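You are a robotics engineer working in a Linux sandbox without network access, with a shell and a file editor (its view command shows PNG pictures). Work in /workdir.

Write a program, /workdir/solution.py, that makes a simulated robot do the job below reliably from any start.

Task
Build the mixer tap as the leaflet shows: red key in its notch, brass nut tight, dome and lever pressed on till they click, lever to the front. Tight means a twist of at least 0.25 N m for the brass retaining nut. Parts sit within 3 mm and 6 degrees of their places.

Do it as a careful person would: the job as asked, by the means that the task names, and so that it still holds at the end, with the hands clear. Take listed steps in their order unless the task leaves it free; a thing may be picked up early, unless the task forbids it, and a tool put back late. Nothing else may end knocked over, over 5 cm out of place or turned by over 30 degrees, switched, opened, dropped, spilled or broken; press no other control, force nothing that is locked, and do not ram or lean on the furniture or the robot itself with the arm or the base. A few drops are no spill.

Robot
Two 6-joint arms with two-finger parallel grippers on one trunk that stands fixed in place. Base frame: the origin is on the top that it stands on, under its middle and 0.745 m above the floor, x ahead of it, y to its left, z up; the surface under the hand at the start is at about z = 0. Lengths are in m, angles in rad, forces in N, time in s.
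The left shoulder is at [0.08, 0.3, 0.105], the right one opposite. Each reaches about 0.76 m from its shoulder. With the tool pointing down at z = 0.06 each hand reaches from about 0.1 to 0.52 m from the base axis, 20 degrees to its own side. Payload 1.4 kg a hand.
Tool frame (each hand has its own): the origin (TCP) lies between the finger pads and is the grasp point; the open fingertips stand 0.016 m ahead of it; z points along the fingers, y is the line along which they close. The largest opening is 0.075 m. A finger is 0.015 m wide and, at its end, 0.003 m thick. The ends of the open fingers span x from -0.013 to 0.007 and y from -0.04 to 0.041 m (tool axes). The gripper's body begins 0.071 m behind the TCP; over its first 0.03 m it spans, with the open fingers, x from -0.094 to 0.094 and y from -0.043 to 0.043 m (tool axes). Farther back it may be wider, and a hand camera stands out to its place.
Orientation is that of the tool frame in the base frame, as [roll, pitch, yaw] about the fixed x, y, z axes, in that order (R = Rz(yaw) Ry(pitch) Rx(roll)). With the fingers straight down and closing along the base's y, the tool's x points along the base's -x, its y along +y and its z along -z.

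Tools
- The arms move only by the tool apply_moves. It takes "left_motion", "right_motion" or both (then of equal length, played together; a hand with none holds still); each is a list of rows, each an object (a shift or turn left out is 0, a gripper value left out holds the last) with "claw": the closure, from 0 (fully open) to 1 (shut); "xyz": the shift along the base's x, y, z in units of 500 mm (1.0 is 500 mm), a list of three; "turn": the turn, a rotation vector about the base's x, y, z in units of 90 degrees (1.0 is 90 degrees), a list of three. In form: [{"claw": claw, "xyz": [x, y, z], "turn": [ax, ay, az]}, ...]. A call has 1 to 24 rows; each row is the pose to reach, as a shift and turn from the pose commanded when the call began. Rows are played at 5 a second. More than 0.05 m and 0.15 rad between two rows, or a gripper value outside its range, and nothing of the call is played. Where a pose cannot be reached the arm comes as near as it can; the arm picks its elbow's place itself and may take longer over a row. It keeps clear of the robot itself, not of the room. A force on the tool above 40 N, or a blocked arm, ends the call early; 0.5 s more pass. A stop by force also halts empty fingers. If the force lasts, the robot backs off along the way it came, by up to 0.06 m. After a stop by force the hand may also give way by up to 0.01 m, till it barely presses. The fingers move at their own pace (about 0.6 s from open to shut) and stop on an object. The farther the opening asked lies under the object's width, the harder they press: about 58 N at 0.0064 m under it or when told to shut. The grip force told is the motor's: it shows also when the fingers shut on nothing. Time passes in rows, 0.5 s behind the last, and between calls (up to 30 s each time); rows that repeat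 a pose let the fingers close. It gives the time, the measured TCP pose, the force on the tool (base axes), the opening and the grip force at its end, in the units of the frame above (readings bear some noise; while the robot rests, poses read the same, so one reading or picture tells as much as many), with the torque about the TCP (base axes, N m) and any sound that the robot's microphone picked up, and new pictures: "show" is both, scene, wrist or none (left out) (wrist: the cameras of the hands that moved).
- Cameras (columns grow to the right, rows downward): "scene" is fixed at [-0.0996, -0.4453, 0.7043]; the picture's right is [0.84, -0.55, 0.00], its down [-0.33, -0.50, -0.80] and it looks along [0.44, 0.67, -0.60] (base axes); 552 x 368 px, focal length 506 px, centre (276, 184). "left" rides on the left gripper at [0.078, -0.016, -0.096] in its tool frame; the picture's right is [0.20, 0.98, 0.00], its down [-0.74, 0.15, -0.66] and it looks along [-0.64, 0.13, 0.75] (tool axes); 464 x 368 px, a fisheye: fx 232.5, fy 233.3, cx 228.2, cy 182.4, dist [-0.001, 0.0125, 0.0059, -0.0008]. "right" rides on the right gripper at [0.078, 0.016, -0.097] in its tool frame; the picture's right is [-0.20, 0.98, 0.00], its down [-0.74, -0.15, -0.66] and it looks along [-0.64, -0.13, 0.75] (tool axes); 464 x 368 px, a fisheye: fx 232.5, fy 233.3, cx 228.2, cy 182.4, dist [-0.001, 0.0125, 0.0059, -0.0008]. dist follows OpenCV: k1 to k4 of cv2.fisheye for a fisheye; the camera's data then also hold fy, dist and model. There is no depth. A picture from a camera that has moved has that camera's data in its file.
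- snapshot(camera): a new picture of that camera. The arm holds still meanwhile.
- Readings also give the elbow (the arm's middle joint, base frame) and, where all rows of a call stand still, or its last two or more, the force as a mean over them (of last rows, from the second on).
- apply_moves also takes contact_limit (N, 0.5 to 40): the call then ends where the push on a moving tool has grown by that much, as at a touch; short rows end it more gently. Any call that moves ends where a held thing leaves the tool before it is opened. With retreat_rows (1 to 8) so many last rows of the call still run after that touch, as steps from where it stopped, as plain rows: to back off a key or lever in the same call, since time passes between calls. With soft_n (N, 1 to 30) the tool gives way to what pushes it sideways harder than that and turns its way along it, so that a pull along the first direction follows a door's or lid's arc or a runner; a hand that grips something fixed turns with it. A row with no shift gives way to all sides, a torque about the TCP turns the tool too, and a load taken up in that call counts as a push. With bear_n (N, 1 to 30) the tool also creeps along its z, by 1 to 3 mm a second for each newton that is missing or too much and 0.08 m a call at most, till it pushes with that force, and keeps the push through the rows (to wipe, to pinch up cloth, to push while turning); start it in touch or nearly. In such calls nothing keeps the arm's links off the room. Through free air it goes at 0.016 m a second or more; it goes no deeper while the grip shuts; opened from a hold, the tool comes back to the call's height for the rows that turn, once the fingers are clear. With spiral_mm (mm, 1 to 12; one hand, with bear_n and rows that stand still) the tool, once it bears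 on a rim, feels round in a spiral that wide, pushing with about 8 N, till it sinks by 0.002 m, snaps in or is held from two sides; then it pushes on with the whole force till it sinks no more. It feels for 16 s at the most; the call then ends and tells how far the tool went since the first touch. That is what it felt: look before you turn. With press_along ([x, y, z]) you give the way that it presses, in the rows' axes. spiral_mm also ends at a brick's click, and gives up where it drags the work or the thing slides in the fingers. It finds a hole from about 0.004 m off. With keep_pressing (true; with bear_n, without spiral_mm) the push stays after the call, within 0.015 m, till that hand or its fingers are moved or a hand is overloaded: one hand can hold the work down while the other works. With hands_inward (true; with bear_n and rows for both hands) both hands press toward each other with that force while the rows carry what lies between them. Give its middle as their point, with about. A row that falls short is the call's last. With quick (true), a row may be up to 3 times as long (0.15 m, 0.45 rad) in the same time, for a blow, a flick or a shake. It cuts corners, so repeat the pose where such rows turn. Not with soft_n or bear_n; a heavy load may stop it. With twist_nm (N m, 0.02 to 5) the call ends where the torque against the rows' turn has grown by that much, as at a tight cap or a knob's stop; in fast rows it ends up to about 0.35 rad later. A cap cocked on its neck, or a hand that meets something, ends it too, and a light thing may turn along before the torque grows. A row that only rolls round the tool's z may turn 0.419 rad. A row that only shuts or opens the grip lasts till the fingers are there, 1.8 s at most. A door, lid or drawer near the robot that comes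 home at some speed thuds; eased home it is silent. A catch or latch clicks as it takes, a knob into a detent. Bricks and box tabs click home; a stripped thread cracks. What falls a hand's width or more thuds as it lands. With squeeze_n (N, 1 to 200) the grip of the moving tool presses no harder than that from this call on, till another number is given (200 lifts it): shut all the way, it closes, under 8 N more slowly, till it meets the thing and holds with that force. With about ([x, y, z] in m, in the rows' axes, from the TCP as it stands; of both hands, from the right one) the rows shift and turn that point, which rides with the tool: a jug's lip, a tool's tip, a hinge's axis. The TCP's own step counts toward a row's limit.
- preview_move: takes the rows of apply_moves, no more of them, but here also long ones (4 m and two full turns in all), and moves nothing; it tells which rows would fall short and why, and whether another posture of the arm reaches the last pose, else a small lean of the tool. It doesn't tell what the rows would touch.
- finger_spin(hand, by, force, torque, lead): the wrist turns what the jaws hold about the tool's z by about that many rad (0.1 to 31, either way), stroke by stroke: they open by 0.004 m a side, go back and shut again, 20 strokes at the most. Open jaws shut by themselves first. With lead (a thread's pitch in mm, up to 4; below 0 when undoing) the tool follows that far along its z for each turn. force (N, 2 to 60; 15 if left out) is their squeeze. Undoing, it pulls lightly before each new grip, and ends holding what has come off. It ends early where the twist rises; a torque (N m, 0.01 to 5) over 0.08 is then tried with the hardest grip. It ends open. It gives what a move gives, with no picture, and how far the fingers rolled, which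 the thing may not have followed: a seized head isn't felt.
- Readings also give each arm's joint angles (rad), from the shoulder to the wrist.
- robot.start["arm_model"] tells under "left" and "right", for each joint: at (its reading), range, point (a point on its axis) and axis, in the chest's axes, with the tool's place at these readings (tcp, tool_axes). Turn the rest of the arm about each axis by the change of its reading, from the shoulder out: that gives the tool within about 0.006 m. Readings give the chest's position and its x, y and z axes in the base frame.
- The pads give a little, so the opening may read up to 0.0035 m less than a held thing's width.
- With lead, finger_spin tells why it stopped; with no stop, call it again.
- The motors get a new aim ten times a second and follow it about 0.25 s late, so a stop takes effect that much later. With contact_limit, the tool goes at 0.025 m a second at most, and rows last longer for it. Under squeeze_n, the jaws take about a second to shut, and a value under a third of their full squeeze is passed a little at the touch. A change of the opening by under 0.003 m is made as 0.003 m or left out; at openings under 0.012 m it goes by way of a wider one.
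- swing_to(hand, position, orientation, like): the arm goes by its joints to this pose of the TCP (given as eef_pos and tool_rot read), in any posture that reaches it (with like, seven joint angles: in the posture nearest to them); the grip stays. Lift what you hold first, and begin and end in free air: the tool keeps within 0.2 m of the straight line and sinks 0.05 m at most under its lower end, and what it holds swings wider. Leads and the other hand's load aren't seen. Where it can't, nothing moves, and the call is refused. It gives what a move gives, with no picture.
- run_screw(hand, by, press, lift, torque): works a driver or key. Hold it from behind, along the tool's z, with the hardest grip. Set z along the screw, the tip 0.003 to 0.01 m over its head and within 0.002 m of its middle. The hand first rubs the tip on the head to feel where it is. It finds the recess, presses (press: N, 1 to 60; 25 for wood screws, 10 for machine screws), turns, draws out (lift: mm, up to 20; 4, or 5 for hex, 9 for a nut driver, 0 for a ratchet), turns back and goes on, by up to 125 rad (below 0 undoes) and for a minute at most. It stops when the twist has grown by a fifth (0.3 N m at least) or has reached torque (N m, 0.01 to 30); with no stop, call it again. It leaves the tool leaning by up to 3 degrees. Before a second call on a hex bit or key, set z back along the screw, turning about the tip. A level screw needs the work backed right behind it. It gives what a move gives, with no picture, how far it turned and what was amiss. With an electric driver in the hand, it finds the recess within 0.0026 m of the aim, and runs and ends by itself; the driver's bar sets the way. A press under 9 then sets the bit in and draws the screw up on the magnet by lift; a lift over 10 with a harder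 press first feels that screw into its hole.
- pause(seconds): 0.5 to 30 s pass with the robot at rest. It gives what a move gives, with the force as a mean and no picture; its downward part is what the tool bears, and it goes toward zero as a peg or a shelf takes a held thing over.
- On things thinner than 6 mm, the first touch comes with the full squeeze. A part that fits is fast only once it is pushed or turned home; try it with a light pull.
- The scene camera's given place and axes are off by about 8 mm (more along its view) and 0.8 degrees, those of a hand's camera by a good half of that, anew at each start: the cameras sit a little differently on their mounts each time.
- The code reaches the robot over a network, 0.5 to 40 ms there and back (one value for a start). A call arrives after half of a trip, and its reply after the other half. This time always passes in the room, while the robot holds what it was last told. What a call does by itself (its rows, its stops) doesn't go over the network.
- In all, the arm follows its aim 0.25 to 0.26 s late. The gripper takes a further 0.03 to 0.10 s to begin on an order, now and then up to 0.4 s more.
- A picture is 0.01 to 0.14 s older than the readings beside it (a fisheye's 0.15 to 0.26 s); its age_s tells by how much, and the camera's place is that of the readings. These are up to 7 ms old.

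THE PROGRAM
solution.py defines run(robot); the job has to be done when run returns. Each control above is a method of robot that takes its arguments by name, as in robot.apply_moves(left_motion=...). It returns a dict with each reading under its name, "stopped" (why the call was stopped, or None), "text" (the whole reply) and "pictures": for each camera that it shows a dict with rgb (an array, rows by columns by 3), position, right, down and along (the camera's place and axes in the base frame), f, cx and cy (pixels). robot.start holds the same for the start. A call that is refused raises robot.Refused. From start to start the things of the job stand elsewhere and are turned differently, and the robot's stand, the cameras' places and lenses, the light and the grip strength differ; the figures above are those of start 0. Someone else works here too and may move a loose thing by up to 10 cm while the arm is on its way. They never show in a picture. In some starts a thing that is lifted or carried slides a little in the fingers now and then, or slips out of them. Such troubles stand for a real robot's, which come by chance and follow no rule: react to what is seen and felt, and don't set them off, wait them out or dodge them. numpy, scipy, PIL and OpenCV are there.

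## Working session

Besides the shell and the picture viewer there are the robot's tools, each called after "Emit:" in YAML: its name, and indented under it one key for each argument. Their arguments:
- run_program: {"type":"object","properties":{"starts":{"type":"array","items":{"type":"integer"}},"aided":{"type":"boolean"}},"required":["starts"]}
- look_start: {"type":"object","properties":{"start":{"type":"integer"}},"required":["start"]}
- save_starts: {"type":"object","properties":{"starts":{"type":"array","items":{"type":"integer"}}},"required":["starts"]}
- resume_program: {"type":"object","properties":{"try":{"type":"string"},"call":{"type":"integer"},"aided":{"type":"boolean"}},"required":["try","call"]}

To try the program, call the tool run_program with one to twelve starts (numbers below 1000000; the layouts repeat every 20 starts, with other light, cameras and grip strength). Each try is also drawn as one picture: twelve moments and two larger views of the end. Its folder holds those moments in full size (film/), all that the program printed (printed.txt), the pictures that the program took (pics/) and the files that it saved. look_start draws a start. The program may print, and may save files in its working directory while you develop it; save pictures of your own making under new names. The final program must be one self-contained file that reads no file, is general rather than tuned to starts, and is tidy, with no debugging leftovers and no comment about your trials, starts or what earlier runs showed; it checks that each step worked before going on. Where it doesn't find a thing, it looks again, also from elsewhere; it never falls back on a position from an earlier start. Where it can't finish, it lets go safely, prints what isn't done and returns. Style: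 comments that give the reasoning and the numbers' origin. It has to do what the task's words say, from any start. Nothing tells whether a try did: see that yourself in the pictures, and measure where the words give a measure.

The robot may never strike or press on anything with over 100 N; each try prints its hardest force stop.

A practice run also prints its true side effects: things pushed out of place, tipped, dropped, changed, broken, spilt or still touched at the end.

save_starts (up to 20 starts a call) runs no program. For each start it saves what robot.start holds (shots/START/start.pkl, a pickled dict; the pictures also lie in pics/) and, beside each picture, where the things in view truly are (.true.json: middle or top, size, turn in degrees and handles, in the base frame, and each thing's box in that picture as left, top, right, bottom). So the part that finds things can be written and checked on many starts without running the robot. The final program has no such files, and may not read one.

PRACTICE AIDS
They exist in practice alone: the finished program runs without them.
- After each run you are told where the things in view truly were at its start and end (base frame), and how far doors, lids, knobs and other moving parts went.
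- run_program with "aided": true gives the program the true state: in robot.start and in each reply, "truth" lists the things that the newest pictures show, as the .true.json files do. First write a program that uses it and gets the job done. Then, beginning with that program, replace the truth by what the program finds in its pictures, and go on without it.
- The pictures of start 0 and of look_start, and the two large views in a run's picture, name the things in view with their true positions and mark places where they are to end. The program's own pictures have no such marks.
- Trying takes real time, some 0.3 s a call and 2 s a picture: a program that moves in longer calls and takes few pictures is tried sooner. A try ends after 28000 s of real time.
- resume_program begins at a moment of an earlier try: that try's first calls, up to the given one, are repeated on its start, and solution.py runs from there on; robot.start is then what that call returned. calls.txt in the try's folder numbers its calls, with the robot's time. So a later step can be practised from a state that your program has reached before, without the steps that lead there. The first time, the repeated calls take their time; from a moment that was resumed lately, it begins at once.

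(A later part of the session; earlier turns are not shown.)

```bash
cd /workdir; cat src/40_calib.py src/50_rig.py src/60_survey.py
```

```text
# ---------------------------------------------------------------- the hands' true places
# The motors' readings are off by about a degree a joint and the cameras sit
# up to a centimetre from their given places. Both are measured from pictures.

# Edges of one finger as its camera sees them (mm, tool axes, y from the pad
# outward), each with the number of points to match.
FINGER_EDGES = [((-12, 0, 4.6), (-43.5, 0, -40.5), 24), ((-12, 0, 4.6), (-4.9, 0, 12.4), 2),
                ((-4.9, 0, 12.4), (8.3, 0.3, 16), 2), ((8.3, 0.3, 16), (7.8, 6.2, -14.8), 10),
                ((7.8, 6.2, -14.8), (8.8, 17.9, -45.5), 20), ((5.6, 0, 9.5), (11.4, 0, -50.5), 14)]
# The finger's end and its root as convex pieces, and the rail it runs on.
FINGER_PIECES = [[(8, 0, 16), (-5, 0, 12.5), (-12, 0, 4.6), (-26, 0, -15), (8, 6.2, -15), (8, 0, -15)],
                 [(-26, 0, -15), (8, 6.2, -15), (8, 0, -15), (-64, 0, -70), (13, 0, -72), (13, 30, -72), (9, 26, -60)]]
RAIL = list(itertools.product((-70, 20), (-62, 62), (-66, -140)))


def both_fingers(points, opening):
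    return np.vstack([points + [0, opening / 2, 0], points * [1, -1, 1] - [0, opening / 2, 0]])


def pairs_between(corners, count):
    """Points on all lines between the corners (mm) of a convex piece."""
    part = np.linspace(0, 1, count)[:, None]
    return np.vstack([a + part * (b - a) for a, b in itertools.combinations(np.array(corners) * MM, 2)])


class Hand:
    """What is known of one arm: where its tool and camera truly are for a reading."""

    def __init__(self, side, start):
        self.side = side
        first_axis = np.array(start["arm_model"][side]["point"][0]) + start["chest position"]
        self.foot = np.array([first_axis[0], first_axis[1], start["chest position"][2] - SHOULDER[2]])
        self.mount = inverse(self.reading(start)) @ View(start["pictures"][side]).pose
        self.offsets, self.give, self.base = np.zeros(6), np.zeros(6), np.eye(4)
        self.effort = np.zeros(6)       # joint torques with which it presses on something

    def reading(self, reply):
        rotation = Rotation.from_euler("xyz", reply[self.side + "_tool_rot"]).as_matrix()
        return pose_of(reply[self.side + "_eef_pos"], rotation)

    def joint_error(self, joints):
        """True minus read angles: fixed offsets, and flex under the arm's weight and effort."""
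        return self.offsets + self.give * (weight_torques(joints) - self.effort)

    def true_links(self, joints):
        return [self.base @ frame for frame in links(self.foot, joints + self.joint_error(joints))]

    def true_tool(self, reading):
        return self.true_links(joints_for(self.foot, reading))[-1]

    def joints_to_reach(self, tool):
        """The joint readings at which the tool truly has this pose."""
        joints = joints_for(self.foot, inverse(self.base) @ tool)
        return joints - self.joint_error(joints - self.offsets)

    def place(self, view):
        """Give a picture of this hand's camera its pose, and mask the fingers in it."""
        view.tool = self.true_tool(view.reading)
        view.pose = view.tool @ self.mount
        pieces = [pairs_between(RAIL, 12)]
        for piece in FINGER_PIECES:
            pieces += np.split(both_fingers(pairs_between(piece, 6), view.opening), 2)
        covered = np.zeros_like(view.in_frame)
        for piece in pieces:
            outline = cv2.convexHull(np.rint(view.project(carry(view.tool, piece))).astype(np.int32))
            cv2.fillConvexPoly(covered, outline, 1)
        view.clear = view.in_frame * (1 - cv2.dilate(covered, np.ones((5, 5), np.uint8)))

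    def find_mount(self, views):
        """Shift the camera on its mount till the fingers' edges lie where the views show them."""
        points, directions = [], []
        for first, last, count in FINGER_EDGES:
            first, last = np.array(first) * MM, np.array(last) * MM
            points.append(first + (np.arange(count)[:, None] + 0.5) / count * (last - first))
            directions.append(np.tile(unit(last - first), (count, 1)))
        points, directions = np.vstack(points), np.vstack(directions)
        for view in views:
            self.place(view)
        doubt = 6 * MM
        x, support = fit_contours(
            views, lambda view, x: (both_fingers(points, view.opening), both_fingers(directions, 0)),
            lambda view, x, places: carry(view.tool, places - x * doubt), 3, whole_frame=True)
        self.mount = shift(*x * doubt) @ self.mount
        for view in views:
            self.place(view)
        return np.concatenate(support).mean()


def features_of(view):
    """Rays (camera axes) and descriptors of the picture's distinctive spots."""
    grey = (255 * (view.tones[..., 0] / 255) ** 0.6).astype(np.uint8)
    grey = cv2.createCLAHE(2.0, (6, 6)).apply(grey)
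    mask = cv2.erode(view.clear, np.ones((9, 9), np.uint8))
    spots, descriptors = cv2.SIFT_create(700, contrastThreshold=0.012).detectAndCompute(grey, mask)
    if len(spots) < 2:
        return np.zeros((2, 3)), np.zeros((2, 128))
    # OpenCV's SIFT works on a doubled picture and reports 0.25 px too much.
    return view.own_rays(np.array([spot.pt for spot in spots]) - 0.25), unit(np.sqrt(descriptors))


def matched_rays(views):
    """Rows of (view, other view, ray, other ray) that seem to show the same spot."""
    features = [features_of(view) for view in views]
    rows = [np.zeros((0, 8))]
    for i, j in itertools.combinations(range(len(views)), 2):
        likeness = features[i][1] @ features[j][1].T
        best = likeness.argmax(1)
        second, first = np.sqrt(2.0001 - 2 * np.partition(likeness, -2, 1)[:, -2:].T)
        own = np.flatnonzero((likeness.argmax(0)[best] == np.arange(len(best))) & (first < 0.78 * second))
        a, b = features[i][0][own], features[j][0][best[own]]
        base = views[j].eye - views[i].eye
        skew = (np.cross(unit(base), a @ views[i].pose[:3, :3].T) * (b @ views[j].pose[:3, :3].T)).sum(1)
        keep = np.flatnonzero(np.abs(skew) < 0.15)
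        if len(keep) >= 8 and length(base) > 0.02:
            keep = keep[np.argsort(first[own][keep])[:80]]
            rows.append(np.column_stack([np.tile([i, j], (len(keep), 1)), a[keep], b[keep]]))
    return np.vstack(rows)


# What is sought of an arm, as (usual value, scatter), measured on this robot:
# the six joints' offsets, their give (rad per N m), the camera's turn on its
# mount, and the shift and tilt of the arm's foot.
UNKNOWNS = np.vstack([np.array([(0, 0.7), (0, 0.8), (1.3, 0.8), (-0.7, 2.4), (0, 1.5), (0, 2)]) * DEG,
                      [(0, 0), (0.0003, 0.0007), (0.0005, 0.002), (0.002, 0.007), (0.02, 0.008), (0.007, 0.02)],
                      np.array([(0, 0.35)] * 3) * DEG, np.array([(4.5, 12), (0, 4), (-1, 4)]) * MM,
                      np.array([(0, 0.3), (-1.2, 0.5), (0, 0)]) * DEG])
# In usual working postures the fingertips lie only some millimetres from their reading.
USUAL = joints_for(np.zeros(3), shift([0.24, 0.34, 0.3, 0.3], [0, 0, -0.15, 0.15], [0.04, 0.11, 0.08, 0.08]) @ FINGERS_DOWN)
TIP_DOUBT = np.array([4, 5, 3]) * MM
PLAY = 0.1 * DEG


def calibrate(hands, views):
    """Fit the arms' errors so that the rays to the same spot meet in all views.

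    A camera turns about the fingertips, which find_mount has pinned, and each
    view has the play of the joints to itself. Returns the number of matches
    that then agree within a pixel.
    """
    spots = matched_rays(views)
    first, second = spots[:, :2].T.astype(int)
    mounts = [hand.mount for hand in hands]
    joints = np.array([joints_for(view.hand.foot, view.reading) for view in views])
    shared = len(hands) * len(UNKNOWNS)

    def cameras(x):
        poses = np.zeros((len(views), 4, 4))
        played = joints + x[shared:].reshape(-1, 6) * PLAY
        for hand, mount, scaled in zip(hands, mounts, x[:shared].reshape(len(hands), -1)):
            hand.offsets, hand.give, swivel, stand = np.split(UNKNOWNS[:, 0] + scaled * UNKNOWNS[:, 1], [6, 12, 15])
            hand.mount = twist(np.r_[0, 0, 0, swivel]) @ mount
            hand.base = shift(*hand.foot) @ twist(stand) @ shift(*-hand.foot)
            own = np.array([view.hand is hand for view in views])
            poses[own] = hand.true_links(played[own])[-1] @ hand.mount
        return poses

    def misses(x):
        """By how many pixels the rays miss each other, then how far the fingertips are off."""
        poses = cameras(x)
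        a = np.einsum("nij,nj->ni", poses[first, :3, :3], spots[:, 2:5])
        b = np.einsum("nij,nj->ni", poses[second, :3, :3], spots[:, 5:8])
        base = unit(poses[second, :3, 3] - poses[first, :3, 3])
        across_a, across_b = np.cross(base, a), np.cross(base, b)
        skew = (across_a * b).sum(1) / np.sqrt((across_a ** 2 + across_b ** 2).sum(1))
        tips = [(hand.true_links(USUAL)[-1] - tool_at(hand.foot, USUAL))[:, :3, 3] / TIP_DOUBT for hand in hands]
        return np.r_[skew * views[0].focal[0], np.ravel(tips)]

    x = np.zeros(shared + 6 * len(views))
    # Gauss-Newton steps that heed a match less and less beyond a narrowing tolerance (px).
    for tolerance in (12, 8, 5, 3, 2, 1.4, 1, 0.6, 0.6):
        miss, step = misses(x), np.zeros(len(x))
        slopes = np.column_stack([misses(x + 1e-4 * e) - miss for e in np.eye(len(x))]) / 1e-4
        for _ in range(6):
            weights = np.ones(len(miss))
            weights[:len(spots)] = 1 / (tolerance ** 2 + (miss + slopes @ step)[:len(spots)] ** 2)
            weighted = slopes.T * weights
            step = -np.linalg.solve(weighted @ slopes + np.eye(len(x)), weighted @ miss + x)
        x = x + step
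    agreeing = int((np.abs(misses(x)[:len(spots)]) < 1).sum())
    for view, pose in zip(views, cameras(x)):
        view.hand.place(view)
        view.pose, view.tool = pose, pose @ inverse(view.hand.mount)
    return agreeing


# ---------------------------------------------------------------- keeping clear

# Balls (x, y, z, radius in mm, tool axes) that cover one finger (y from its pad
# outward), and the gripper's body with its motor, the camera and its stalk.
FINGER_BALLS = np.array([(3, 2, 11, 5), (-4, 2, 8, 5), (3, 3, 1, 5), (-5, 3, 0, 5), (-12, 3, -3, 5), (1, 4, -12, 8),
                         (-17, 3, -14, 7), (0, 8, -29, 11), (-24, 6, -29, 11), (-1, 12, -52, 17), (-36, 10, -52, 19)]) * MM
HAND_BALLS = np.array([(x, y, -93, 27) for x in (-68, -37, -6) for y in (-32, 0, 32)]
                      + [(-44, 0, -130, 45), (-44, 0, -170, 48), (25, 0, -118, 20), (55, 0, -112, 20),
                         (85, 16, -104, 24), (85, -16, -104, 24)]) * MM
LINK_RADIUS = 0.05


def hand_balls(opening):
    fingers = np.column_stack([both_fingers(FINGER_BALLS[:, :3], opening), np.tile(FINGER_BALLS[:, 3], 2)])
    return np.vstack([fingers, HAND_BALLS])


def arm_balls(hand, joints, opening, load=None):
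    """Centres (base frame) and radii of balls that cover an arm and its load."""
    _, elbow, wrist, _, _, tool = hand.true_links(joints)
    own = hand_balls(opening) if load is None else np.vstack([hand_balls(opening), load])
    part = np.linspace(0, 1, 5)[:, None]
    forearm = elbow[..., None, :3, 3] * (1 - part) + wrist[..., None, :3, 3] * part
    return (np.concatenate([carry(tool, own[:, :3]), forearm], -2), np.r_[own[:, 3], np.full(len(part), LINK_RADIUS)])


def clearance(things, centres, radii):
    """The least distance between balls and things, given as (shape, pose)."""
    least = np.full(centres.shape[:-2], np.inf)
    for shape, pose in things:
        least = np.minimum(least, (distance_to(shape, carry(inverse(pose), centres)) - radii).min(-1))
    return least


# ---------------------------------------------------------------- moving

OPEN = 0.075
JOINT_MARGIN = 0.07     # the command runs ahead of the sagging arm by about this much
STIFFNESS = np.array([80.0, 80, 80, 10, 10, 10])    # N m per rad that a joint lags, felt on a fixed thing


class Rig:
    """The robot, moved and read in true poses."""

    def __init__(self, robot):
        self.robot, self.reply = robot, robot.start
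        self.hands = [Hand(side, robot.start) for side in ("left", "right")]
        self.rng = np.random.default_rng(0)
        self.lead = np.zeros(6)     # how far the command has run ahead of the joints since they last were free
        self.clicked = False

    def move(self, hand, rows, **options):
        """Play rows. False if the twist limit ended them; any other stop is a setback."""
        try:
            self.reply = self.robot.apply_moves(**{hand.side + "_motion": rows}, **options)
        except self.robot.Refused as refusal:
            raise Setback("a move was refused: %s" % refusal)
        self.clicked |= any(sound in str(self.reply.get("heard")) for sound in ("snap", "click"))
        stop = self.reply["stopped"]
        if stop:
            self.lead, hand.effort = np.zeros(6), np.zeros(6)
            if "torque" not in stop:
                raise Setback(stop)
        return not stop

    def other(self, hand):
        return self.hands[hand is self.hands[0]]

    def tool(self, hand):
        return hand.true_tool(hand.reading(self.reply))

    def joints(self, hand):
        return joints_for(hand.foot, hand.reading(self.reply))

    def opening(self, hand):
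        return self.reply[hand.side + "_gripper_width"]

    def force(self, hand):
        return np.array(self.reply[hand.side + "_contact_force"])

    def torque(self, hand):
        return np.array(self.reply[hand.side + "_moment"])

    def view_of(self, hand, picture):
        view = View(picture)
        view.hand, view.reading, view.opening = hand, hand.reading(self.reply), self.opening(hand)
        hand.place(view)
        return view

    def look(self, hand):
        """A picture, after rows that stand still: it is a quarter second older than its reading."""
        self.move(hand, [{}] * 2, show="wrist")
        return self.view_of(hand, self.reply["pictures"][hand.side])

    def jaws(self, hand, opening, squeeze=200):
        self.move(hand, [{"claw": float(np.clip(1 - opening / OPEN, 0, 1))}] * 2, squeeze_n=squeeze)
        return self.opening(hand)

    def play(self, hand, path, **options):
        """Run through joint angles, one set a row.

        Rows count from the last command, and these are reckoned from the last
        reading: so whatever the arm lags behind its command is made up for.
        """
        poses = tool_at(hand.foot, np.asarray(path))
        origin = hand.reading(self.reply)
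        for first in range(0, len(poses), 24):
            batch = poses[first:first + 24]
            changes = [gap(origin, pose) for pose in batch]
            rows = [{"xyz": list(change[:3] / 0.5), "turn": list(change[3:] / (90 * DEG))} for change in changes]
            if not self.move(hand, rows, **options):
                return False
            origin = batch[-1]
        self.lead = self.lead + path[-1] - self.joints(hand)
        return True

    def follow(self, hand, tools, **options):
        """Run through tool poses, one a row."""
        path = hand.joints_to_reach(tools)
        if joint_room(path).min() < 0:
            raise Setback("the %s arm cannot reach along that way" % hand.side)
        return self.play(hand, path, **options)

    def glide(self, hand, goal, step=0.025):
        """Take the tool straight to a goal."""
        change = gap(self.tool(hand), goal)
        self.follow(hand, blend(self.tool(hand), goal, int(max(length(change[:3]) / step, length(change[3:]) / 0.12)) + 1))

    def settle(self, hand, goal, within=0.7 * MM):
        """Glide to a goal in free air and correct till friction has let the tool get there."""
        for share in (1, 1, 0.7, 0.7, 0.7):
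            change = gap(self.tool(hand), goal)
            if length(change[:3] * [1, 1, 0.5]) < within and length(change[3:]) < 0.6 * DEG:
                break
            self.glide(hand, moved(self.tool(hand), change * share))
        self.lead = np.zeros(6)

    def bear(self, hand, goal, point, force=(0, 0, 0), torque=(0, 0, 0)):
        """Step toward a goal while bearing on a point with a force and a torque.

        A command that merely lies beyond the work would tip the soft wrist and
        wedge the part. So each joint is led by just what its share of the load bends it.
        """
        joints = self.joints(hand)
        effort = jacobian(joints, point - hand.foot).T @ np.r_[force, torque]
        more, hand.effort = (effort - hand.effort) / STIFFNESS, effort
        aim = hand.joints_to_reach(goal) + more
        if not np.isfinite(aim).all():
            raise Setback("the %s arm cannot reach that far" % hand.side)
        aim = np.clip(aim + self.lead, JOINT_LOW + 0.04, JOINT_HIGH - 0.04) - self.lead
        self.play(hand, self.sweep(hand, joints, aim))

    def ease(self, hand):
        """Take the command back to where the arm is, so that it bears on nothing."""
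        joints, hand.effort = self.joints(hand), np.zeros(6)
        self.play(hand, self.sweep(hand, joints, joints - self.lead))
        self.lead = np.zeros(6)

    def sweep(self, hand, start, goal):
        """Joint angles from start to goal, in steps that are short enough for rows."""
        tools = tool_at(hand.foot, np.linspace(start, goal, 13))
        steps = np.array([gap(a, b) for a, b in zip(tools, tools[1:])])
        count = int(12 * max(length(steps[:, :3]).max() / 0.035, length(steps[:, 3:]).max() / 0.12)) + 1
        return np.linspace(start, goal, count + 1)[1:]

    def room(self, hand, joints, things, opening=None, load=None):
        """Clearance of an arm from things and from the other arm."""
        centres, radii = arm_balls(hand, joints, self.opening(hand) if opening is None else opening, load)
        idle = self.other(hand)
        others, sizes = (part[2 * len(FINGER_BALLS) - 1::2] for part in arm_balls(idle, self.joints(idle), OPEN))
        # The robot itself refuses to bring its arms within some centimetres.
        apart = (length(centres[..., ::3, None, :] - others) - sizes - radii[::3, None]).min((-1, -2)) - 0.05
        return np.minimum(clearance(things, centres, radii), apart)

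    def travel(self, hand, goal, things, load=None):
        """Take the arm to joint angles, round whatever is in the way."""
        start = self.joints(hand)
        ends = self.room(hand, np.array([start, goal]), things, load=load)

        def slack(stops):
            path = np.vstack([np.linspace(a, b, 16) for a, b in zip(stops, stops[1:])])
            tcp = tool_at(hand.foot, path)[:, :3, 3]
            # Keep 25 mm off, or as much as the nearer end of the way allows.
            wanted = np.minimum(0.025, np.minimum(ends[0] + 0.3 * length(tcp - tcp[0]),
                                                  ends[1] + 0.3 * length(tcp - tcp[-1]))) - 0.002
            return (self.room(hand, path, things, load=load) - wanted).min()

        ways = [[start, goal]]
        for spread in np.linspace(0, 1, 150):
            # Stops on the way are the ends, or what lies between, with the forearm raised.
            parts = np.sort(self.rng.uniform(-0.3, 1.3, self.rng.integers(1, 3))).clip(0, 1)
            stops = start + parts[:, None] * (goal - start) + self.rng.normal(size=(len(parts), 6)) * 0.3 * spread
            stops += np.outer(self.rng.uniform(0.1, 0.25 + 0.7 * spread, len(parts)), [0, -0.3, -0.8, 0.5, 0, 0])
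            ways.append([start, *np.clip(stops, JOINT_LOW + 0.1, JOINT_HIGH - 0.1), goal])
        way = next((stops for stops in ways if slack(stops) >= 0), None)
        if way is None:
            raise Setback("the %s arm finds no clear way" % hand.side)
        self.play(hand, np.vstack([self.sweep(hand, a, b) for a, b in zip(way, way[1:])]))


# ---------------------------------------------------------------- the first look round

# Postures of the left arm that keep the hand above 0.19 m, over the tallest
# part, and together show the whole board from several sides. The first is also
# where an idle arm waits, well off to its own side.
SURVEY = np.array([[0.69, -0.04, -0.13, -0.14, -0.28, -1.7], [-0.87, 0.08, -0.21, -0.18, 0.29, 0.61],
                   [-0.32, 0.21, -0.18, -0.6, -1.19, 1.28], [-0.11, 0.56, -0.73, -0.3, -0.95, 1.67],
                   [0.0, -0.1, -0.95, -0.13, -1.08, 1.29], [0.34, -0.16, -0.23, -0.22, 0.26, 1.66]])
MIRROR = np.array([-1, 1, 1, 1, -1, -1])
UNKNOWN = [([Block((-500, -900, -100), (900, 900, 150))], np.eye(4))]


def postures(hand):
    return SURVEY * (MIRROR if hand.side == "right" else 1)


def rise(rig, hand, height):
    """Take the TCP straight up, tipping the fingers outward as far as the arm needs."""
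    start = rig.tool(hand)
    out = np.arctan2(*(start[:2, 3] - hand.foot[:2])[::-1])
    axis = np.array([np.sin(out), -np.cos(out), 0])
    path, tip = [], 0.0
    for lift in np.linspace(0, height - start[2, 3], int((height - start[2, 3]) / 0.015) + 2)[1:]:
        tips = tip + np.arange(0, 0.13, 0.01)
        joints = hand.joints_to_reach(np.array([moved(start, np.r_[0, 0, lift, axis * t]) for t in tips]))
        best = np.argmax(np.minimum(joint_room(joints), JOINT_MARGIN))
        tip = tips[best]
        path.append(joints[best])
    rig.play(hand, path)


def retire(rig, hand, things):
    """Take an empty hand up and out of the way."""
    if np.abs(rig.joints(hand) - postures(hand)[0]).max() > 0.15:
        if rig.tool(hand)[2, 3] < 0.2:
            rise(rig, hand, 0.2)
        rig.travel(hand, postures(hand)[0], things)


def survey(rig, things):
    """Pictures of the whole board from both hands' cameras."""
    views = []
    for hand in rig.hands:
        retire(rig, hand, things)
    for hand in rig.hands:
        rig.jaws(hand, OPEN)
        for joints in np.roll(postures(hand), -1, 0):
            if rig.room(hand, joints, things) > 0.01:
                rig.travel(hand, joints, things)
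                views.append(rig.look(hand))
    return views
```

```bash
cd /workdir; cat src/70_plan.py src/80_steps.py
```

```text
# ---------------------------------------------------------------- what is where

class Bench:
    """The poses of the board, the tap and the loose parts, and of the fitted parts on the tap."""

    def __init__(self):
        self.board = self.tap = None
        self.loose, self.fitted = {}, {}

    def tap_shape(self, but=None):
        return SLAB + BODY + [solid for part, seat in self.fitted.items() if part is not but for solid in placed(part.shape, seat)]

    def things(self, but=None):
        return [(ROOM, np.eye(4)), (KIT, self.board), (self.tap_shape(but), self.tap)] \
            + [(part.shape, pose) for part, pose in self.loose.items() if part is not but]

    def floor_at(self, points):
        """The height of the table, board, mat or slab under points (x, y)."""
        heights = np.zeros(np.shape(points)[:-1])
        for (block,), pose in ((BOARD, self.board), (MAT, self.board), (SLAB, self.tap)):
            own = (points - pose[:2, 3]) @ pose[:2, :2]
            inside = ((own > block.low[:2]) & (own < block.high[:2])).all(-1)
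            heights[inside] = pose[2, 3] + block.high[2]
        return heights


# ---------------------------------------------------------------- choosing grasps

PAD_END = np.array([1, 0, 14]) * MM     # tool axes; the middle of a pad's end
COMPASS = np.arange(0, 360, 7.5) * DEG
HEADINGS, LEANS = (grid.ravel() for grid in np.meshgrid(COMPASS, np.arange(8, 45, 4) * DEG))
LIFT = 0.05         # the hand comes straight down on a loose part from this height
HOVER = 0.025       # and brings a part to this height over its entry


def fingers_at(height, heading, lean):
    """Tool poses with the pads' ends at a height on the z axis."""
    return shift(z=height) @ leaning(heading, lean) @ shift(*-PAD_END)


def grasps(part):
    """Tool poses in the part's axes."""
    return fingers_at(part.tip, HEADINGS, LEANS)


def load_of(part, held):
    """The balls that cover a part, for its pose in the tool's axes."""
    return np.column_stack([carry(held, part.bulk[:, :3]), part.bulk[:, 3]])


def tightness(room):
    return np.where(room > 2 * MM, (5 * MM / np.maximum(room, MM)) ** 3, np.inf)


def lean_costs():
    """At a lean of about 16 degrees the wrist is right over the work, and the pads' ends are level."""
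    return ((LEANS - 16 * DEG) / (16 * DEG)) ** 2


@functools.lru_cache(None)
def own_costs(part):
    """The cost of each grasp wherever the part is."""
    costs = lean_costs()
    if part is CARTRIDGE:
        costs[np.abs(np.sin(2 * HEADINGS)) > 0.01] = np.inf
    if part.limb:
        for opening in (part.width, (part.width + part.gape) / 2, part.gape):
            balls = hand_balls(opening)
            tools = shift(z=np.linspace(0, LIFT, 6))[:, None] @ grasps(part)
            room = (distance_to(part.limb, carry(tools, balls[:, :3])) - balls[:, 3]).min((0, -1))
            costs += tightness(room) / 3
    return costs


def strain(hand, *tools):
    """How awkward it is to reach all of these tool poses; infinite out of reach."""
    joints = joints_for(hand.foot, inverse(hand.base) @ np.array(tools)) - hand.offsets
    room = joint_room(joints).min(0)
    # The farther out the arm is stretched, the less is known of its sag.
    reach = length(tools[0][..., :2, 3] - hand.foot[:2])
    cost = (0.12 / np.maximum(room, 0.01)) ** 2 + (np.maximum(reach - 0.3, 0) / 0.15) ** 2 + (joints[0, ..., 4] / 0.6) ** 2
    return np.where(room > JOINT_MARGIN, cost, np.inf)


def reach_costs(hand, pose, tools, lift, opening, things):
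    """The cost of coming down along a pose's z to tool poses that are given in its axes."""
    tools = pose @ shift(z=np.linspace(0, lift, 4))[:, None] @ tools
    costs = strain(hand, tools[0], tools[-1])
    within = np.isfinite(costs)
    if within.any():
        costs[within] += tightness(clearance(things, *arm_balls(hand, hand.joints_to_reach(tools[:, within]), opening)).min(0))
    return costs


def part_room(part, poses, things):
    return clearance(things, carry(poses, part.bulk[:, :3]), part.bulk[:, 3])


def fitting_costs(hand, bench, part):
    """For each grasp, the cost of putting the part on the tap, and the part's yaw there."""
    things = bench.things(part)
    costs = reach_costs(hand, bench.tap @ shift(z=part.seat), grasps(part), part.entry - part.seat + HOVER, part.gape, things)
    if part is SPOUT:
        # It can go on askew and be swivelled afterward, if its way to the front is free.
        yaws = wrap(COMPASS)
        ways = bench.tap @ shift(z=part.seat) @ turn(2, np.linspace(0, yaws, 20))
        extra = 1.5 * (yaws != 0) + np.abs(yaws) + tightness(part_room(part, ways, things[:2]).min(0) / 4)
        extra[0] = 0
    else:
        extra = np.where((COMPASS == 0) | (not part.keyed), 0, np.inf)
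    table = np.array([np.roll(costs.reshape(-1, len(COMPASS)), -k, 1).ravel() + more for k, more in enumerate(extra)])
    return table.min(0), wrap(COMPASS[table.argmin(0)])


def spare_places(bench, part):
    """Poses on level ground, clear of all else, at which a part can wait."""
    spots = np.stack(np.meshgrid(np.arange(0.16, 0.45, 0.03), np.arange(-0.36, 0.37, 0.03)), -1).reshape(-1, 2)
    ring = carry(turn(2, COMPASS[::4]), (0.04, 0, 0))[:, :2]
    floors = bench.floor_at(spots[:, None] + ring)
    spots = np.column_stack([spots, floors[:, 0]])[np.ptp(floors, axis=1) == 0]
    poses = (pose_of(spots)[:, None] @ turn(2, COMPASS[::4] if part.keyed else [0.0])).reshape(-1, 4, 4)
    # Lifted a little, so that only what stands beside it counts.
    return poses[part_room(part, shift(z=0.03) @ poses, bench.things(part)) > 0.012]


Move = collections.namedtuple("Move", "cost hand grasp yaw place")


def plan(hands, bench, part, detour):
    """The best next move of a loose part: onto the tap at a yaw, or to a place on its way.

    A stop on the way lets the other hand take over, or the same hand take it
    from another side. It costs detour more, for each pick is a risk.
    """
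    things, tools, own = bench.things(part), grasps(part), own_costs(part)
    picks = [own + reach_costs(hand, bench.loose[part], tools, LIFT, part.gape, things) for hand in hands]
    fits = [fitting_costs(hand, bench, part) for hand in hands]
    best = Move(np.inf, None, None, None, None)
    for hand, pick, (fit, yaws) in zip(hands, picks, fits):
        k = np.argmin(pick + fit)
        if pick[k] + fit[k] < best.cost:
            best = Move(pick[k] + fit[k], hand, tools[k], yaws[k], None)
    onward = [own + fit for fit, _ in fits]
    if part is not SPOUT and best.cost > detour + np.min(picks) + np.min(onward):
        places = spare_places(bench, part)

        def cheapest(before, costs_at):
            """Per hand: its grasps that are worth trying, and their costs with those at the place."""
            for hand, costs in zip(hands, before):
                some = np.argsort(costs)[:min(40, np.isfinite(costs).sum())]
                if len(some):
                    yield hand, some, costs[some] + costs_at(hand, tools[some])

        # Reach alone bounds a place's cost from below; clearance is checked for the best only.
        bounds = detour + sum(np.min([np.full(len(places), np.inf)] + [costs.min(1) for _, _, costs in cheapest(
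            before, lambda hand, some: strain(hand, places[:, None] @ some))], 0) for before in (picks, onward))
        for index in np.argsort(bounds)[:40]:
            if bounds[index] >= best.cost - 0.3:
                break
            first, second = (list(cheapest(before, lambda hand, some: reach_costs(
                hand, places[index], some, LIFT, part.gape, things))) for before in (picks, onward))
            for hand, some, costs in first:
                total = detour + costs.min() + min(entry[2].min() for entry in second)
                if total < best.cost:
                    best = Move(total, hand, tools[some[costs.argmin()]], None, places[index])
    if best.hand is None:
        raise Setback("no hand can bring the %s to the tap" % part.name)
    return best


# ---------------------------------------------------------------- a part in the hand

STEP = 3 * MM       # of a descent; two steps that make no way load the soft arm with about 3 N


class Grip:
    """A part in a hand: held is its pose in the tool's axes."""

    def __init__(self, rig, hand, part, held, origin=None):
        self.rig, self.hand, self.part, self.held, self.origin = rig, hand, part, held, origin

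    def pose(self):
        return self.rig.tool(self.hand) @ self.held

    def height(self, base):
        return (inverse(base) @ self.pose())[2, 3]

    def tool_for(self, pose):
        return pose @ inverse(self.held)

    def holds(self):
        return abs(self.rig.opening(self.hand) - self.part.width) < 3 * MM

    def heading(self):
        """The way the fingers point, in the part's axes."""
        return np.arctan2(-self.held[1, 0], self.held[1, 1])

    def square(self):
        """Allow for the jaws, which centre and square the part as they shut."""
        axis = self.held[:3, 2]
        self.held = moved(self.held, np.r_[0, -self.held[1, 3], 0, np.cross(axis, unit(axis * [1, 0, 1]))])
        if self.part is CARTRIDGE:
            self.held = self.held @ turn(2, wrap(4 * self.heading()) / 4)

    def see(self, view):
        """Measure how the part lies in the fingers; it may have slid since the last look."""
        if not self.holds():
            raise Setback("the %s is not between the fingers" % self.part.name)
        spin = 2 * DEG * bool(self.part.limb)
        fits = [fit_shape([view], self.part.shape, self.held, doubt, rider=lambda view: view.tool, heading=self.heading())
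                for doubt in ([MM, 0.3 * MM, MM, 0.3 * DEG, DEG, spin], [3 * MM, 0.3 * MM, 3 * MM, 0.3 * DEG, 4 * DEG, 2 * spin])]
        held, support = fits[int(fits[1][1] > fits[0][1] + 0.04)]
        trace("held", gap(self.held, held), fits[0][1], fits[1][1])
        self.held = held

    def lower(self, base, until):
        """Go down a pose's z axis to a height. False if the part comes to rest before."""
        stalls = 0
        while self.height(base) > until:
            before = self.height(base)
            self.rig.glide(self.hand, self.tool_for(base @ shift(z=before - STEP)))
            stalls = stalls + 1 if before - self.height(base) < STEP / 4 else 0
            trace("lower", gap(np.eye(4), inverse(base) @ self.pose()), self.rig.force(self.hand))
            if stalls == 2:
                return False
        return True

    def centred(self, base, play=0.0):
        """The base, shifted sideways till it lies within some play of the part."""
        off = (inverse(base) @ self.pose())[:2, 3]
        return base @ shift(*off * max(0, 1 - play / (length(off) + 1e-9)))

    def feel_round(self, base):
        """Slide the part in widening rings on the edge that it hangs on. True when it drops."""
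        ledge = self.height(base)
        angles = np.linspace(0, 4 * np.pi, 22)
        for radius in np.array([1.5, 2.2, 2.9, 3.6, 4.3, 5]) * MM:
            ring = shift(radius * np.cos(angles), radius * np.sin(angles))
            if self.part is LEVER:
                ring = ring @ turn(2, 3 * DEG * np.sin(2.5 * angles))
            here = pose_of(self.pose()[:3, 3], base[:3, :3])
            self.rig.follow(self.hand, here @ np.vstack([ring, [np.eye(4)]]) @ inverse(here) @ self.rig.tool(self.hand))
            trace("ring", gap(np.eye(4), inverse(base) @ self.pose()), self.rig.force(self.hand))
            if self.height(base) < ledge - 1.5 * MM:
                return True
            if self.rig.force(self.hand) @ base[:3, 2] < 3:
                self.rig.glide(self.hand, shift(z=-STEP / 2) @ self.rig.tool(self.hand))
        return False

    def slide_in(self, base):
        """Lower the part till it is past every edge; returns where its way turned out to be."""
        for _ in range(4):
            if self.lower(base, self.part.snug):
                return base
            if not self.feel_round(base):
                break
            base = self.centred(base)
        raise Setback("the %s hangs on an edge, %.0f mm over its seat"
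                      % (self.part.name, (self.height(base) - self.part.seat) / MM))

    def press(self, base, most):
        """Push with a growing force till the part clicks, or goes no farther under the most force (N)."""
        rig, force, stalls, step = self.rig, 0.0, 0, MM
        rig.clicked = False
        # The pads slide at about 25 N, so the hand may go on when the part does not.
        while stalls < 3 and not rig.clicked and self.height(base) > self.part.seat - 5 * MM:
            before = self.height(base)
            goal = self.centred(base, MM) @ shift(z=before - step)
            rig.bear(self.hand, self.tool_for(goal), self.pose()[:3, 3], force=-force * base[:3, 2])
            trace("press", gap(np.eye(4), inverse(base) @ self.pose()), rig.force(self.hand), force)
            if rig.force(self.hand) @ base[:3, 2] >= most or force >= most:
                stalls, step = stalls + (before - self.height(base) < MM), 0
            elif before - self.height(base) < MM:
                force, step = force + 2.5, MM
            else:
                step = 2 * MM
        rig.ease(self.hand)
```

```bash
cd /workdir; cat src/90_job.py; cat dev/d0.py dev/rec.py
```

```text
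# ---------------------------------------------------------------- the job

SEEN = 0.25         # a thing is there if this share of its contours shows; bare ground gives under 0.15
PITCH = 1.5 * MM    # of the nut's thread, which takes four turns
THREAD_START = -4 * MM
TIGHT = 0.55        # N m as read: the 0.25 asked for, the wrist's friction, and a margin


def seat_of(part, yaw=0.0):
    """A part's pose on the tap when it is home. The tube's weight tips the spout within its play."""
    droop = shift(0, 0.7 * MM, 0.5 * MM) @ turn(0, 1.4 * DEG) if part is SPOUT else np.eye(4)
    return shift(z=part.seat) @ turn(2, yaw) @ droop


class Job:
    """The steps of the leaflet, each checked before the next."""

    def __init__(self, robot):
        self.rig, self.bench, self.grip = Rig(robot), Bench(), None

    # ------------------------------------------------------------ seeing

    def begin(self):
        rig = self.rig
        views = [rig.view_of(hand, rig.robot.start["pictures"][hand.side]) for hand in rig.hands] + survey(rig, UNKNOWN)
        for hand in rig.hands:
            hand.find_mount([view for view in views if view.hand is hand])
        calibrate(rig.hands, views)
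        locate(self.bench, views)

    def see_loose(self, part, views, doubt):
        tilt = 1.5 * DEG * (part in (SPOUT, CARTRIDGE))
        pose, support = fit_shape(views, part.shape, self.bench.loose[part],
                                  [doubt, doubt, 0.7 * doubt, tilt, tilt, 2.5 * DEG * part.keyed])
        trace("see " + part.name, gap(self.bench.loose[part], pose), support)
        if support < SEEN:
            raise Setback("the %s is not where it was" % part.name)
        self.bench.loose[part] = pose
        return pose

    def see_tap(self, view, doubt, hiding=()):
        bench = self.bench
        pose, support = fit_shape([view], bench.tap_shape(), bench.tap, [doubt] * 3 + [0.3 * DEG, 0.3 * DEG, 0.5 * DEG], hiding)
        trace("see tap", gap(bench.tap, pose), support)
        if support < SEEN:
            raise Setback("the tap is not where it was")
        bench.tap = pose

    def see_on_tap(self, part, view, guess):
        """A part's pose on the tap, measured near a guess."""
        bench = self.bench
        bench.fitted.pop(part, None)
        self.see_tap(view, 2 * MM, [(part.shape, bench.tap @ guess)])
        pose, support = fit_shape([view], part.shape, bench.tap @ guess,
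                                  [0.5 * MM, 0.5 * MM, 3 * MM, 0.7 * DEG, 0.7 * DEG, 3 * DEG * part.keyed],
                                  [(bench.tap_shape(), bench.tap)])
        pose = inverse(bench.tap) @ pose
        trace("on tap " + part.name, gap(np.eye(4), pose), support)
        if support < SEEN:
            raise Setback("the %s does not show on the tap" % part.name)
        return pose

    # ------------------------------------------------------------ carrying

    def go_to(self, hand, tool):
        """Take a hand and its load to a pose, with the other hand out of the way."""
        things = self.bench.things()
        retire(self.rig, self.rig.other(hand), things)
        load = None if self.grip is None else load_of(self.grip.part, self.grip.held)
        self.rig.travel(hand, hand.joints_to_reach(tool), things, load)

    def take(self, part, hand, grasp):
        rig, bench = self.rig, self.bench
        rig.jaws(hand, part.gape)
        self.go_to(hand, bench.loose[part] @ shift(z=LIFT) @ grasp)
        views = []
        for doubt, lift in ((4 * MM, 0.4 * LIFT), (2 * MM, 0), (1.5 * MM, 0)):
            views.append(rig.look(hand))
            pose = self.see_loose(part, views[-2:], doubt)
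            rig.settle(hand, pose @ shift(z=lift) @ grasp, within=1.2 * MM)
        grip = Grip(rig, hand, part, inverse(rig.tool(hand)) @ pose, origin=pose)
        rig.jaws(hand, 0)
        if not grip.holds():
            raise Setback("the jaws shut to %.0f mm on the %s" % (rig.opening(hand) / MM, part.name))
        grip.square()
        self.grip = grip
        del bench.loose[part]
        rig.glide(hand, grip.tool_for(pose @ shift(z=LIFT)))
        grip.see(rig.look(hand))

    def let_go(self, rise_by):
        """Open the jaws and draw the hand straight off."""
        rig, grip = self.rig, self.grip
        rig.jaws(grip.hand, grip.part.gape)
        self.grip = None
        rig.glide(grip.hand, shift(z=rise_by) @ rig.tool(grip.hand), step=0.015)

    def set_down(self, place):
        rig, grip = self.rig, self.grip
        self.go_to(grip.hand, grip.tool_for(place @ shift(z=LIFT)))
        grip.see(rig.look(grip.hand))
        rig.settle(grip.hand, grip.tool_for(place @ shift(z=0.008)), within=1.5 * MM)
        grip.lower(place, -0.008)
        rig.ease(grip.hand)
        self.bench.loose[grip.part] = grip.centred(place)
        self.let_go(LIFT)

    def put_on(self, yaw):
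        """Bring the part in the hand over the tap, slide it on and press it."""
        rig, bench, grip = self.rig, self.bench, self.grip
        part, hand = grip.part, grip.hand

        def over(height):
            return grip.tool_for(bench.tap @ turn(2, yaw) @ shift(z=part.entry + height))

        self.go_to(hand, over(HOVER))
        for doubt, height in ((3 * MM, 0.012), (1.5 * MM, 0.005), (MM, 0.005)):
            view = rig.look(hand)
            grip.see(view)
            self.see_tap(view, doubt, [(part.shape, grip.pose())])
            rig.settle(hand, over(height))
        base = grip.slide_in(bench.tap @ turn(2, yaw))
        if part is SPOUT:
            grip.lower(base, part.seat)
        mark("in", self, base)
        grip.press(base, part.push)
        self.let_go(part.entry + HOVER - max(grip.height(base), part.seat))

    # ------------------------------------------------------------ working on the tap

    def best_reach(self, costs_of):
        """The hand and the index at which costs_of(hand) is least."""
        costs = np.array([costs_of(hand) for hand in self.rig.hands])
        side, *index = np.unravel_index(costs.argmin(), costs.shape)
        if not np.isfinite(costs.min()):
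            raise Setback("no hand can get at the tap")
        return (self.rig.hands[side], *index)

    def press_from_above(self, part):
        """Press a part home with the fingertips, which cannot slide off as the pads may."""
        rig, bench = self.rig, self.bench
        opening, height = part.crown
        tools, now = fingers_at(height, HEADINGS, LEANS), bench.fitted[part]
        # The fingertips are meant to touch, so the part counts as lower than it is.
        things = bench.things()[:2] + [(placed(part.shape, shift(z=-0.006) @ now), bench.tap)]
        hand, k = self.best_reach(lambda hand: lean_costs() + reach_costs(hand, bench.tap @ now, tools, 0.035, opening, things))
        rig.jaws(hand, opening)
        grip = Grip(rig, hand, part, inverse(tools[k]))
        self.go_to(hand, bench.tap @ now @ shift(z=0.035) @ tools[k])
        for doubt, lift in ((3 * MM, 0.024), (1.5 * MM, 0.006)):
            self.see_tap(rig.look(hand), doubt)
            rig.settle(hand, bench.tap @ shift(z=now[2, 3] + lift) @ tools[k])
        grip.lower(bench.tap, part.seat - 0.005)
        grip.press(bench.tap, 33)
        rig.glide(hand, shift(z=0.035) @ rig.tool(hand))
        rig.jaws(hand, part.gape)
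        return hand

    def screw_down(self):
        """Run the nut down in strokes of the whole hand about the tap's axis, and tighten it."""
        rig, bench = self.rig, self.bench

        def stroke_costs(hand):
            """The cost per turn of strokes, by lean, first heading and number of headings."""
            costs = own_costs(NUT) + reach_costs(hand, bench.tap @ shift(z=NUT.seat), grasps(NUT), 0.04, NUT.gape, bench.things())
            costs = costs.reshape(-1, len(COMPASS))
            worst = np.maximum.accumulate([np.roll(costs, k, 1) for k in range(25)])
            return np.moveaxis((worst + 3) / np.maximum(np.arange(25) - 4, 1e-3)[:, None, None], 0, -1)

        hand, lean, first, count = self.best_reach(stroke_costs)
        lean, span = LEANS[lean * len(COMPASS)], COMPASS[count]
        first, turned = COMPASS[first], 0.0
        trace("strokes", hand.side, np.degrees([lean, span]))

        def tool(angle, lift=0.0):
            """The tool at the nut, so far into a stroke."""
            height = max(THREAD_START - PITCH * turned / (2 * np.pi), NUT.seat)
            return bench.tap @ fingers_at(height + NUT.tip + lift, first - angle, lean)

        def angle_now():
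            now = inverse(bench.tap) @ rig.tool(hand)
            return wrap(first - span / 2 - np.arctan2(-now[0, 1], now[1, 1])) + span / 2

        def swing(angle, **options):
            return rig.follow(hand, tool(np.linspace(angle_now(), angle, int(abs(angle - angle_now()) / 0.13) + 2)[1:],
                                         -MM * bool(options)), **options)

        def grip_at(angle):
            rig.jaws(hand, NUT.gape)
            swing(angle)
            rig.settle(hand, tool(angle), within=1.5 * MM)
            # With this squeeze the pads slip at about 0.6 N m, which spares the thread.
            if abs(rig.jaws(hand, 0, squeeze=45) - NUT.width) > 3 * MM:
                raise Setback("the jaws shut to %.0f mm on the nut" % (rig.opening(hand) / MM))

        def tighten():
            """Twist harder and harder. True once the nut stands up to it."""
            start, felt = angle_now(), [0.0]
            while len(felt) < 14 and angle_now() - start < 25 * DEG and felt[-1] < TIGHT:
                rig.bear(hand, tool(angle_now() + DEG), bench.tap[:3, 3], torque=-min(0.15 * len(felt), TIGHT) * UP)
                rig.move(hand, [{}] * 3)
                felt.append(rig.torque(hand)[2])
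            trace("twist", np.round(felt, 2), np.degrees(angle_now() - start))
            rig.ease(hand)
            return np.sort(felt)[-2:].mean() > TIGHT - 0.1 or max(felt) >= TIGHT

        rig.jaws(hand, NUT.gape)
        self.go_to(hand, tool(span / 2, 0.04))
        for doubt, lift in ((3 * MM, 0.015), (1.5 * MM, 0)):
            self.see_tap(rig.look(hand), doubt)
            rig.settle(hand, tool(span / 2, lift), within=1.5 * MM)
        tight = False
        while not tight and turned < 6 * 2 * np.pi:
            grip_at(0)
            free = swing(span, twist_nm=0.3)
            turned += angle_now()
            trace("stroke", np.degrees(turned), rig.force(hand), rig.torque(hand))
            if not free or turned > 4.3 * 2 * np.pi:
                grip_at(span / 3)
                tight = tighten()
        rig.jaws(hand, NUT.gape)
        swing(span / 2)
        rig.glide(hand, tool(span / 2, 0.04), step=0.015)
        if not tight:
            raise Setback("the nut turns without getting tight")
        return hand

    def swivel(self, goal):
        """Push the spout's tube round to a yaw with the shut fingers."""
        rig, bench = self.rig, self.bench
        balls, lift, overshoot = hand_balls(0), 0.045, 0.0
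        for _ in range(6):
            yaw = yaw_of(bench.fitted[SPOUT])
            if abs(goal - yaw) < 2 * DEG:
                return
            sense, end = np.sign(goal - yaw), yaw + np.clip(goal - yaw, -50 * DEG, 50 * DEG)
            # Tool poses in the spout's axes that just touch the tube's side, 12 mm above the pads' ends.
            tools = np.vstack([shift(-sense * 0.04, -out) @ fingers_at(0.004 + 0.42 * out, HEADINGS, LEANS) for out in (0.09, 0.115, 0.14)])
            for _ in range(4):
                room = (distance_to(SPOUT.limb, carry(tools, balls[:, :3])) - balls[:, 3]).min(-1)
                tools = shift(sense * np.minimum(room, 0.02)) @ tools
            usable = np.where((np.abs(room) < MM) & (np.abs(carry(tools, PAD_END)[:, 0]) < 0.018), 0, np.inf)
            start = yaw - sense * 7 * DEG
            hand, k = self.best_reach(lambda hand: usable + np.tile(lean_costs(), 3) + sum(
                reach_costs(hand, bench.tap @ seat_of(SPOUT, angle), tools, lift, 0, things) for angle, things in (
                    (start, bench.things()), ((start + end) / 2, bench.things(SPOUT)), (end, bench.things(SPOUT)))))

            def tool(angle, height=0.0):
                return bench.tap @ shift(z=SPOUT.seat + height) @ turn(2, angle) @ tools[k]

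            rig.jaws(hand, 0, squeeze=10)
            self.go_to(hand, tool(start, lift))
            rig.settle(hand, tool(start, lift), within=2 * MM)
            rig.glide(hand, tool(start), step=0.015)
            rig.follow(hand, tool(np.linspace(start, end + sense * overshoot, int(abs(end - start) / 0.04) + 3)[1:]))
            rig.follow(hand, tool(end - sense * np.array([3, 6]) * DEG))
            rig.glide(hand, tool(end - sense * 6 * DEG, lift), step=0.015)
            rig.jaws(hand, OPEN)
            bench.fitted[SPOUT] = seat_of(SPOUT, end)
            bench.fitted[SPOUT] = seat_of(SPOUT, yaw_of(self.see_on_tap(SPOUT, rig.look(hand), seat_of(SPOUT, end))))
            # What the push fell short by is allowed for in the next.
            overshoot = np.clip(overshoot + sense * (end - yaw_of(bench.fitted[SPOUT])), 0, 4 * DEG)
        if abs(goal - yaw_of(bench.fitted[SPOUT])) > 4 * DEG:
            raise Setback("the spout does not stay at the front")

    # ------------------------------------------------------------ the leaflet's steps

    def clear_way_to(self, part):
        """Swivel the spout aside if its tube hangs over a part that is wanted."""
        bench = self.bench
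        now = yaw_of(bench.fitted[SPOUT])
        yaws = now + np.arange(-120, 121, 10) * DEG
        tubes = carry(bench.tap @ turn(2, yaws), SPOUT.bulk[:, :3])
        apart = np.min([length(tubes[..., :2] - pose[:2, 3]).min(1) for pose in bench.loose.values()], 0)
        if length(tubes[len(yaws) // 2, :, :2] - bench.loose[part][:2, 3]).min() < 0.09:
            free = part_room(SPOUT, bench.tap @ shift(z=SPOUT.seat) @ turn(2, np.linspace(now, yaws, 20)), bench.things()[:2]).min(0)
            self.swivel(yaws[np.argmax(np.where(free > 0.015, np.minimum(apart, 0.12) - 0.02 * np.abs(yaws - now), -1))])

    def fit(self, part):
        """Get a part from where it lies onto its seat."""
        rig, bench = self.rig, self.bench
        for detour in (4, 8, np.inf):
            if part is not SPOUT:
                self.clear_way_to(part)
            move = plan(rig.hands, bench, part, detour)
            trace("plan", part.name, move.hand.side, move.cost, np.degrees(np.arccos(-move.grasp[2, 2])), move.yaw, move.place is None)
            self.take(part, move.hand, move.grasp)
            if move.place is None:
                break
            self.set_down(move.place)
        mark("taken", self, move)
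        self.put_on(move.yaw)
        hand = move.hand
        guess = shift(z=THREAD_START) if part is NUT else seat_of(part, move.yaw)
        seen = self.see_on_tap(part, rig.look(hand), guess)
        bench.fitted[part] = seat_of(part, yaw_of(seen)) if part is SPOUT else guess
        if part is NUT:
            hand = self.screw_down()
        elif part.crown is not None and not rig.clicked:
            bench.fitted[part] = shift(z=seen[2, 3])
            hand = self.press_from_above(part)
        else:
            return
        self.see_on_tap(part, rig.look(hand), seat_of(part))
        bench.fitted[part] = seat_of(part)


def run(robot):
    job = Job(robot)
    job.begin()
    for part in PARTS:
        job.fit(part)
        mark("fitted", job, part)
    job.swivel(0)
    for hand in job.rig.hands:
        retire(job.rig, hand, job.bench.things())
NAMES={'granite offcut with the tap body':'tap','swivel spout':'spout','tap cartridge':'cartridge','brass retaining nut':'nut','chrome dome':'dome','tap lever':'lever','tap kit board':'board','mixer tap leaflet':'leaflet'}
def true_poses(things):
    o={}
    for t in things:
        n=NAMES.get(t['name']); c=np.array(t['centre']); Y=turn(2,t['yaw']*DEG)
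        if n=='tap': o[n]=shift(c[0],c[1],t['foot_top_z'][1])@Y@shift(y=0.0453)
        elif n=='spout': o[n]=shift(*c)@Y@turn(0,t['tilt']*DEG)@shift(0,0.081,-0.0455)
        elif n=='board': o[n]=shift(c[0],c[1],0.009)@Y@turn(2,np.pi/2)
        elif n=='leaflet': o[n]=shift(c[0],c[1],0)@Y
        elif n: o[n]=shift(*c)@Y@shift(0,{'lever':.0405,'cartridge':.0015}.get(n,0),-{'lever':.0158,'cartridge':.0337,'nut':.007,'dome':.0142}[n])
    return o
BY={p.name:p for p in PARTS}
def truth(robot):
    T={}
    for l in robot.log: T.update(true_poses(l[2].get('truth',[])))
    return T
def mm(g): return (np.asarray(g)*np.repeat([1000,57.3],3)[:len(g)]).round(1)
def tr(name):
    for l in REC.log[::-1]:
        for t in l[2].get('truth',[]):
            if NAMES.get(t['name'])==name: return (t['centre'],t['yaw'],t['tilt'],t['foot_top_z'][0])
def fmt(a):
    if isinstance(a,np.ndarray): return ' '.join('%g'%v for v in (mm(a) if a.shape==(6,) else a.round(2))).join('[]')
    return '%.2f'%a if isinstance(a,float) else str(a)
CUR=[None]; OUT=[]
def trace(tag,*a):
    if tag=='plan': CUR[0]=a[0]
    line='%d %s %s'%(BASE+len(REC.log)-1,tag,' '.join(fmt(x) for x in a))
    if tag.split()[0] in('lower','ring','press','held','stroke','twist','on') and CUR[0] and tr(CUR[0]): line+=' T'+str(tr(CUR[0]))
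    open('trace.txt','a').write(line+'\n')
    if tag.split()[0] in('plan','on','twist'): print(line[:110])
BASE=0
def mark(tag,job,*more):
    """state for resuming"""
    n=BASE+len(REC.log)-1; g=job.grip; b=job.bench
    more=[m.name if isinstance(m,Part) else (m.yaw,m.hand.side) if isinstance(m,tuple) else m for m in more]
    pickle.dump(dict(hands=[h.__dict__ for h in job.rig.hands],lead=job.rig.lead,board=b.board,tap=b.tap,loose={p.name:v for p,v in b.loose.items()},fitted={p.name:v for p,v in b.fitted.items()},
       grip=g and (g.hand.side,g.part.name,g.held,g.origin),more=more,tag=tag),open('state%d.pkl'%n,'wb'))
    open('trace.txt','a').write('%d STATE %s\n'%(n,tag))
def load_state(robot,run,n):
    global BASE; BASE=n
    d=pickle.load(open('/workdir/runs/%s/state%d.pkl'%(run,n),'rb'))
    job=Job.__new__(Job); rig=job.rig=Rig.__new__(Rig); rig.robot=robot; rig.reply=robot.start; rig.rng=np.random.default_rng(0); rig.hands=[]; rig.lead=d['lead']; rig.clicked=False
    for hd in d['hands']:
        h=Hand.__new__(Hand); h.__dict__.update(hd); rig.hands.append(h)
    b=job.bench=Bench(); b.board=d['board']; b.tap=d['tap']; b.loose={BY[k]:v for k,v in d['loose'].items()}; b.fitted={BY[k]:v for k,v in d['fitted'].items()}
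    g=d['grip']; job.grip=g and Grip(rig,rig.hands[g[0]=='right'],BY[g[1]],g[2],g[3]); CUR[0]=g and g[1]
    return job,d['more']
if 'locate' not in globals():
  def locate(b,views):
    T=truth(REC); b.board=T['board']
    b.tap=fit_shape(views,b.tap_shape(),T['tap'],[.003,.003,.002,.005,.005,.02])[0]
    for P in PARTS:
        if P not in b.fitted: b.loose[P]=fit_shape(views,P.shape,T[P.name],[.003,.003,.002,.05*(P is SPOUT),.03*(P is SPOUT),.05*P.keyed])[0]


import pickle, time, traceback
class Rec:
    def __init__(s, robot):
        s.r = robot; s.start = robot.start; s.Refused = robot.Refused; s.log = [('start', {}, robot.start)]
    def __getattr__(s, name):
        f = getattr(s.r, name)
        def g(**kw):
            r = f(**kw); s.log.append((name, kw, r))
            t = r.get('text', '')
            if (r.get('stopped') and 'torque' not in r['stopped']) or 'out of reach' in t or r.get('heard'):
                line='%d !! %s %s %s' % (BASE+len(s.log) - 1, (r.get('stopped') or '')[:90], r.get('heard') or '', [l[-70:] for l in t.split('\n') if 'out of reach' in l] or '')
                print(line); open('trace.txt','a').write(line+'\n')
            return r
        return g
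    def save(s): pickle.dump(s.log, open('log.pkl', 'wb'))
np.set_printoptions(precision=4, suppress=True, linewidth=170)
_inner = globals().get('run')
def run(robot):
    global REC
    rec = REC = Rec(robot); t0=time.time()
    try: (globals().get('dev') or _inner)(rec)
    except Setback as e: print('SETBACK',e)
    except Exception: print(traceback.format_exc(limit=-3)[-900:])
    finally: rec.save(); print('real %.0f s'%(time.time()-t0))
```

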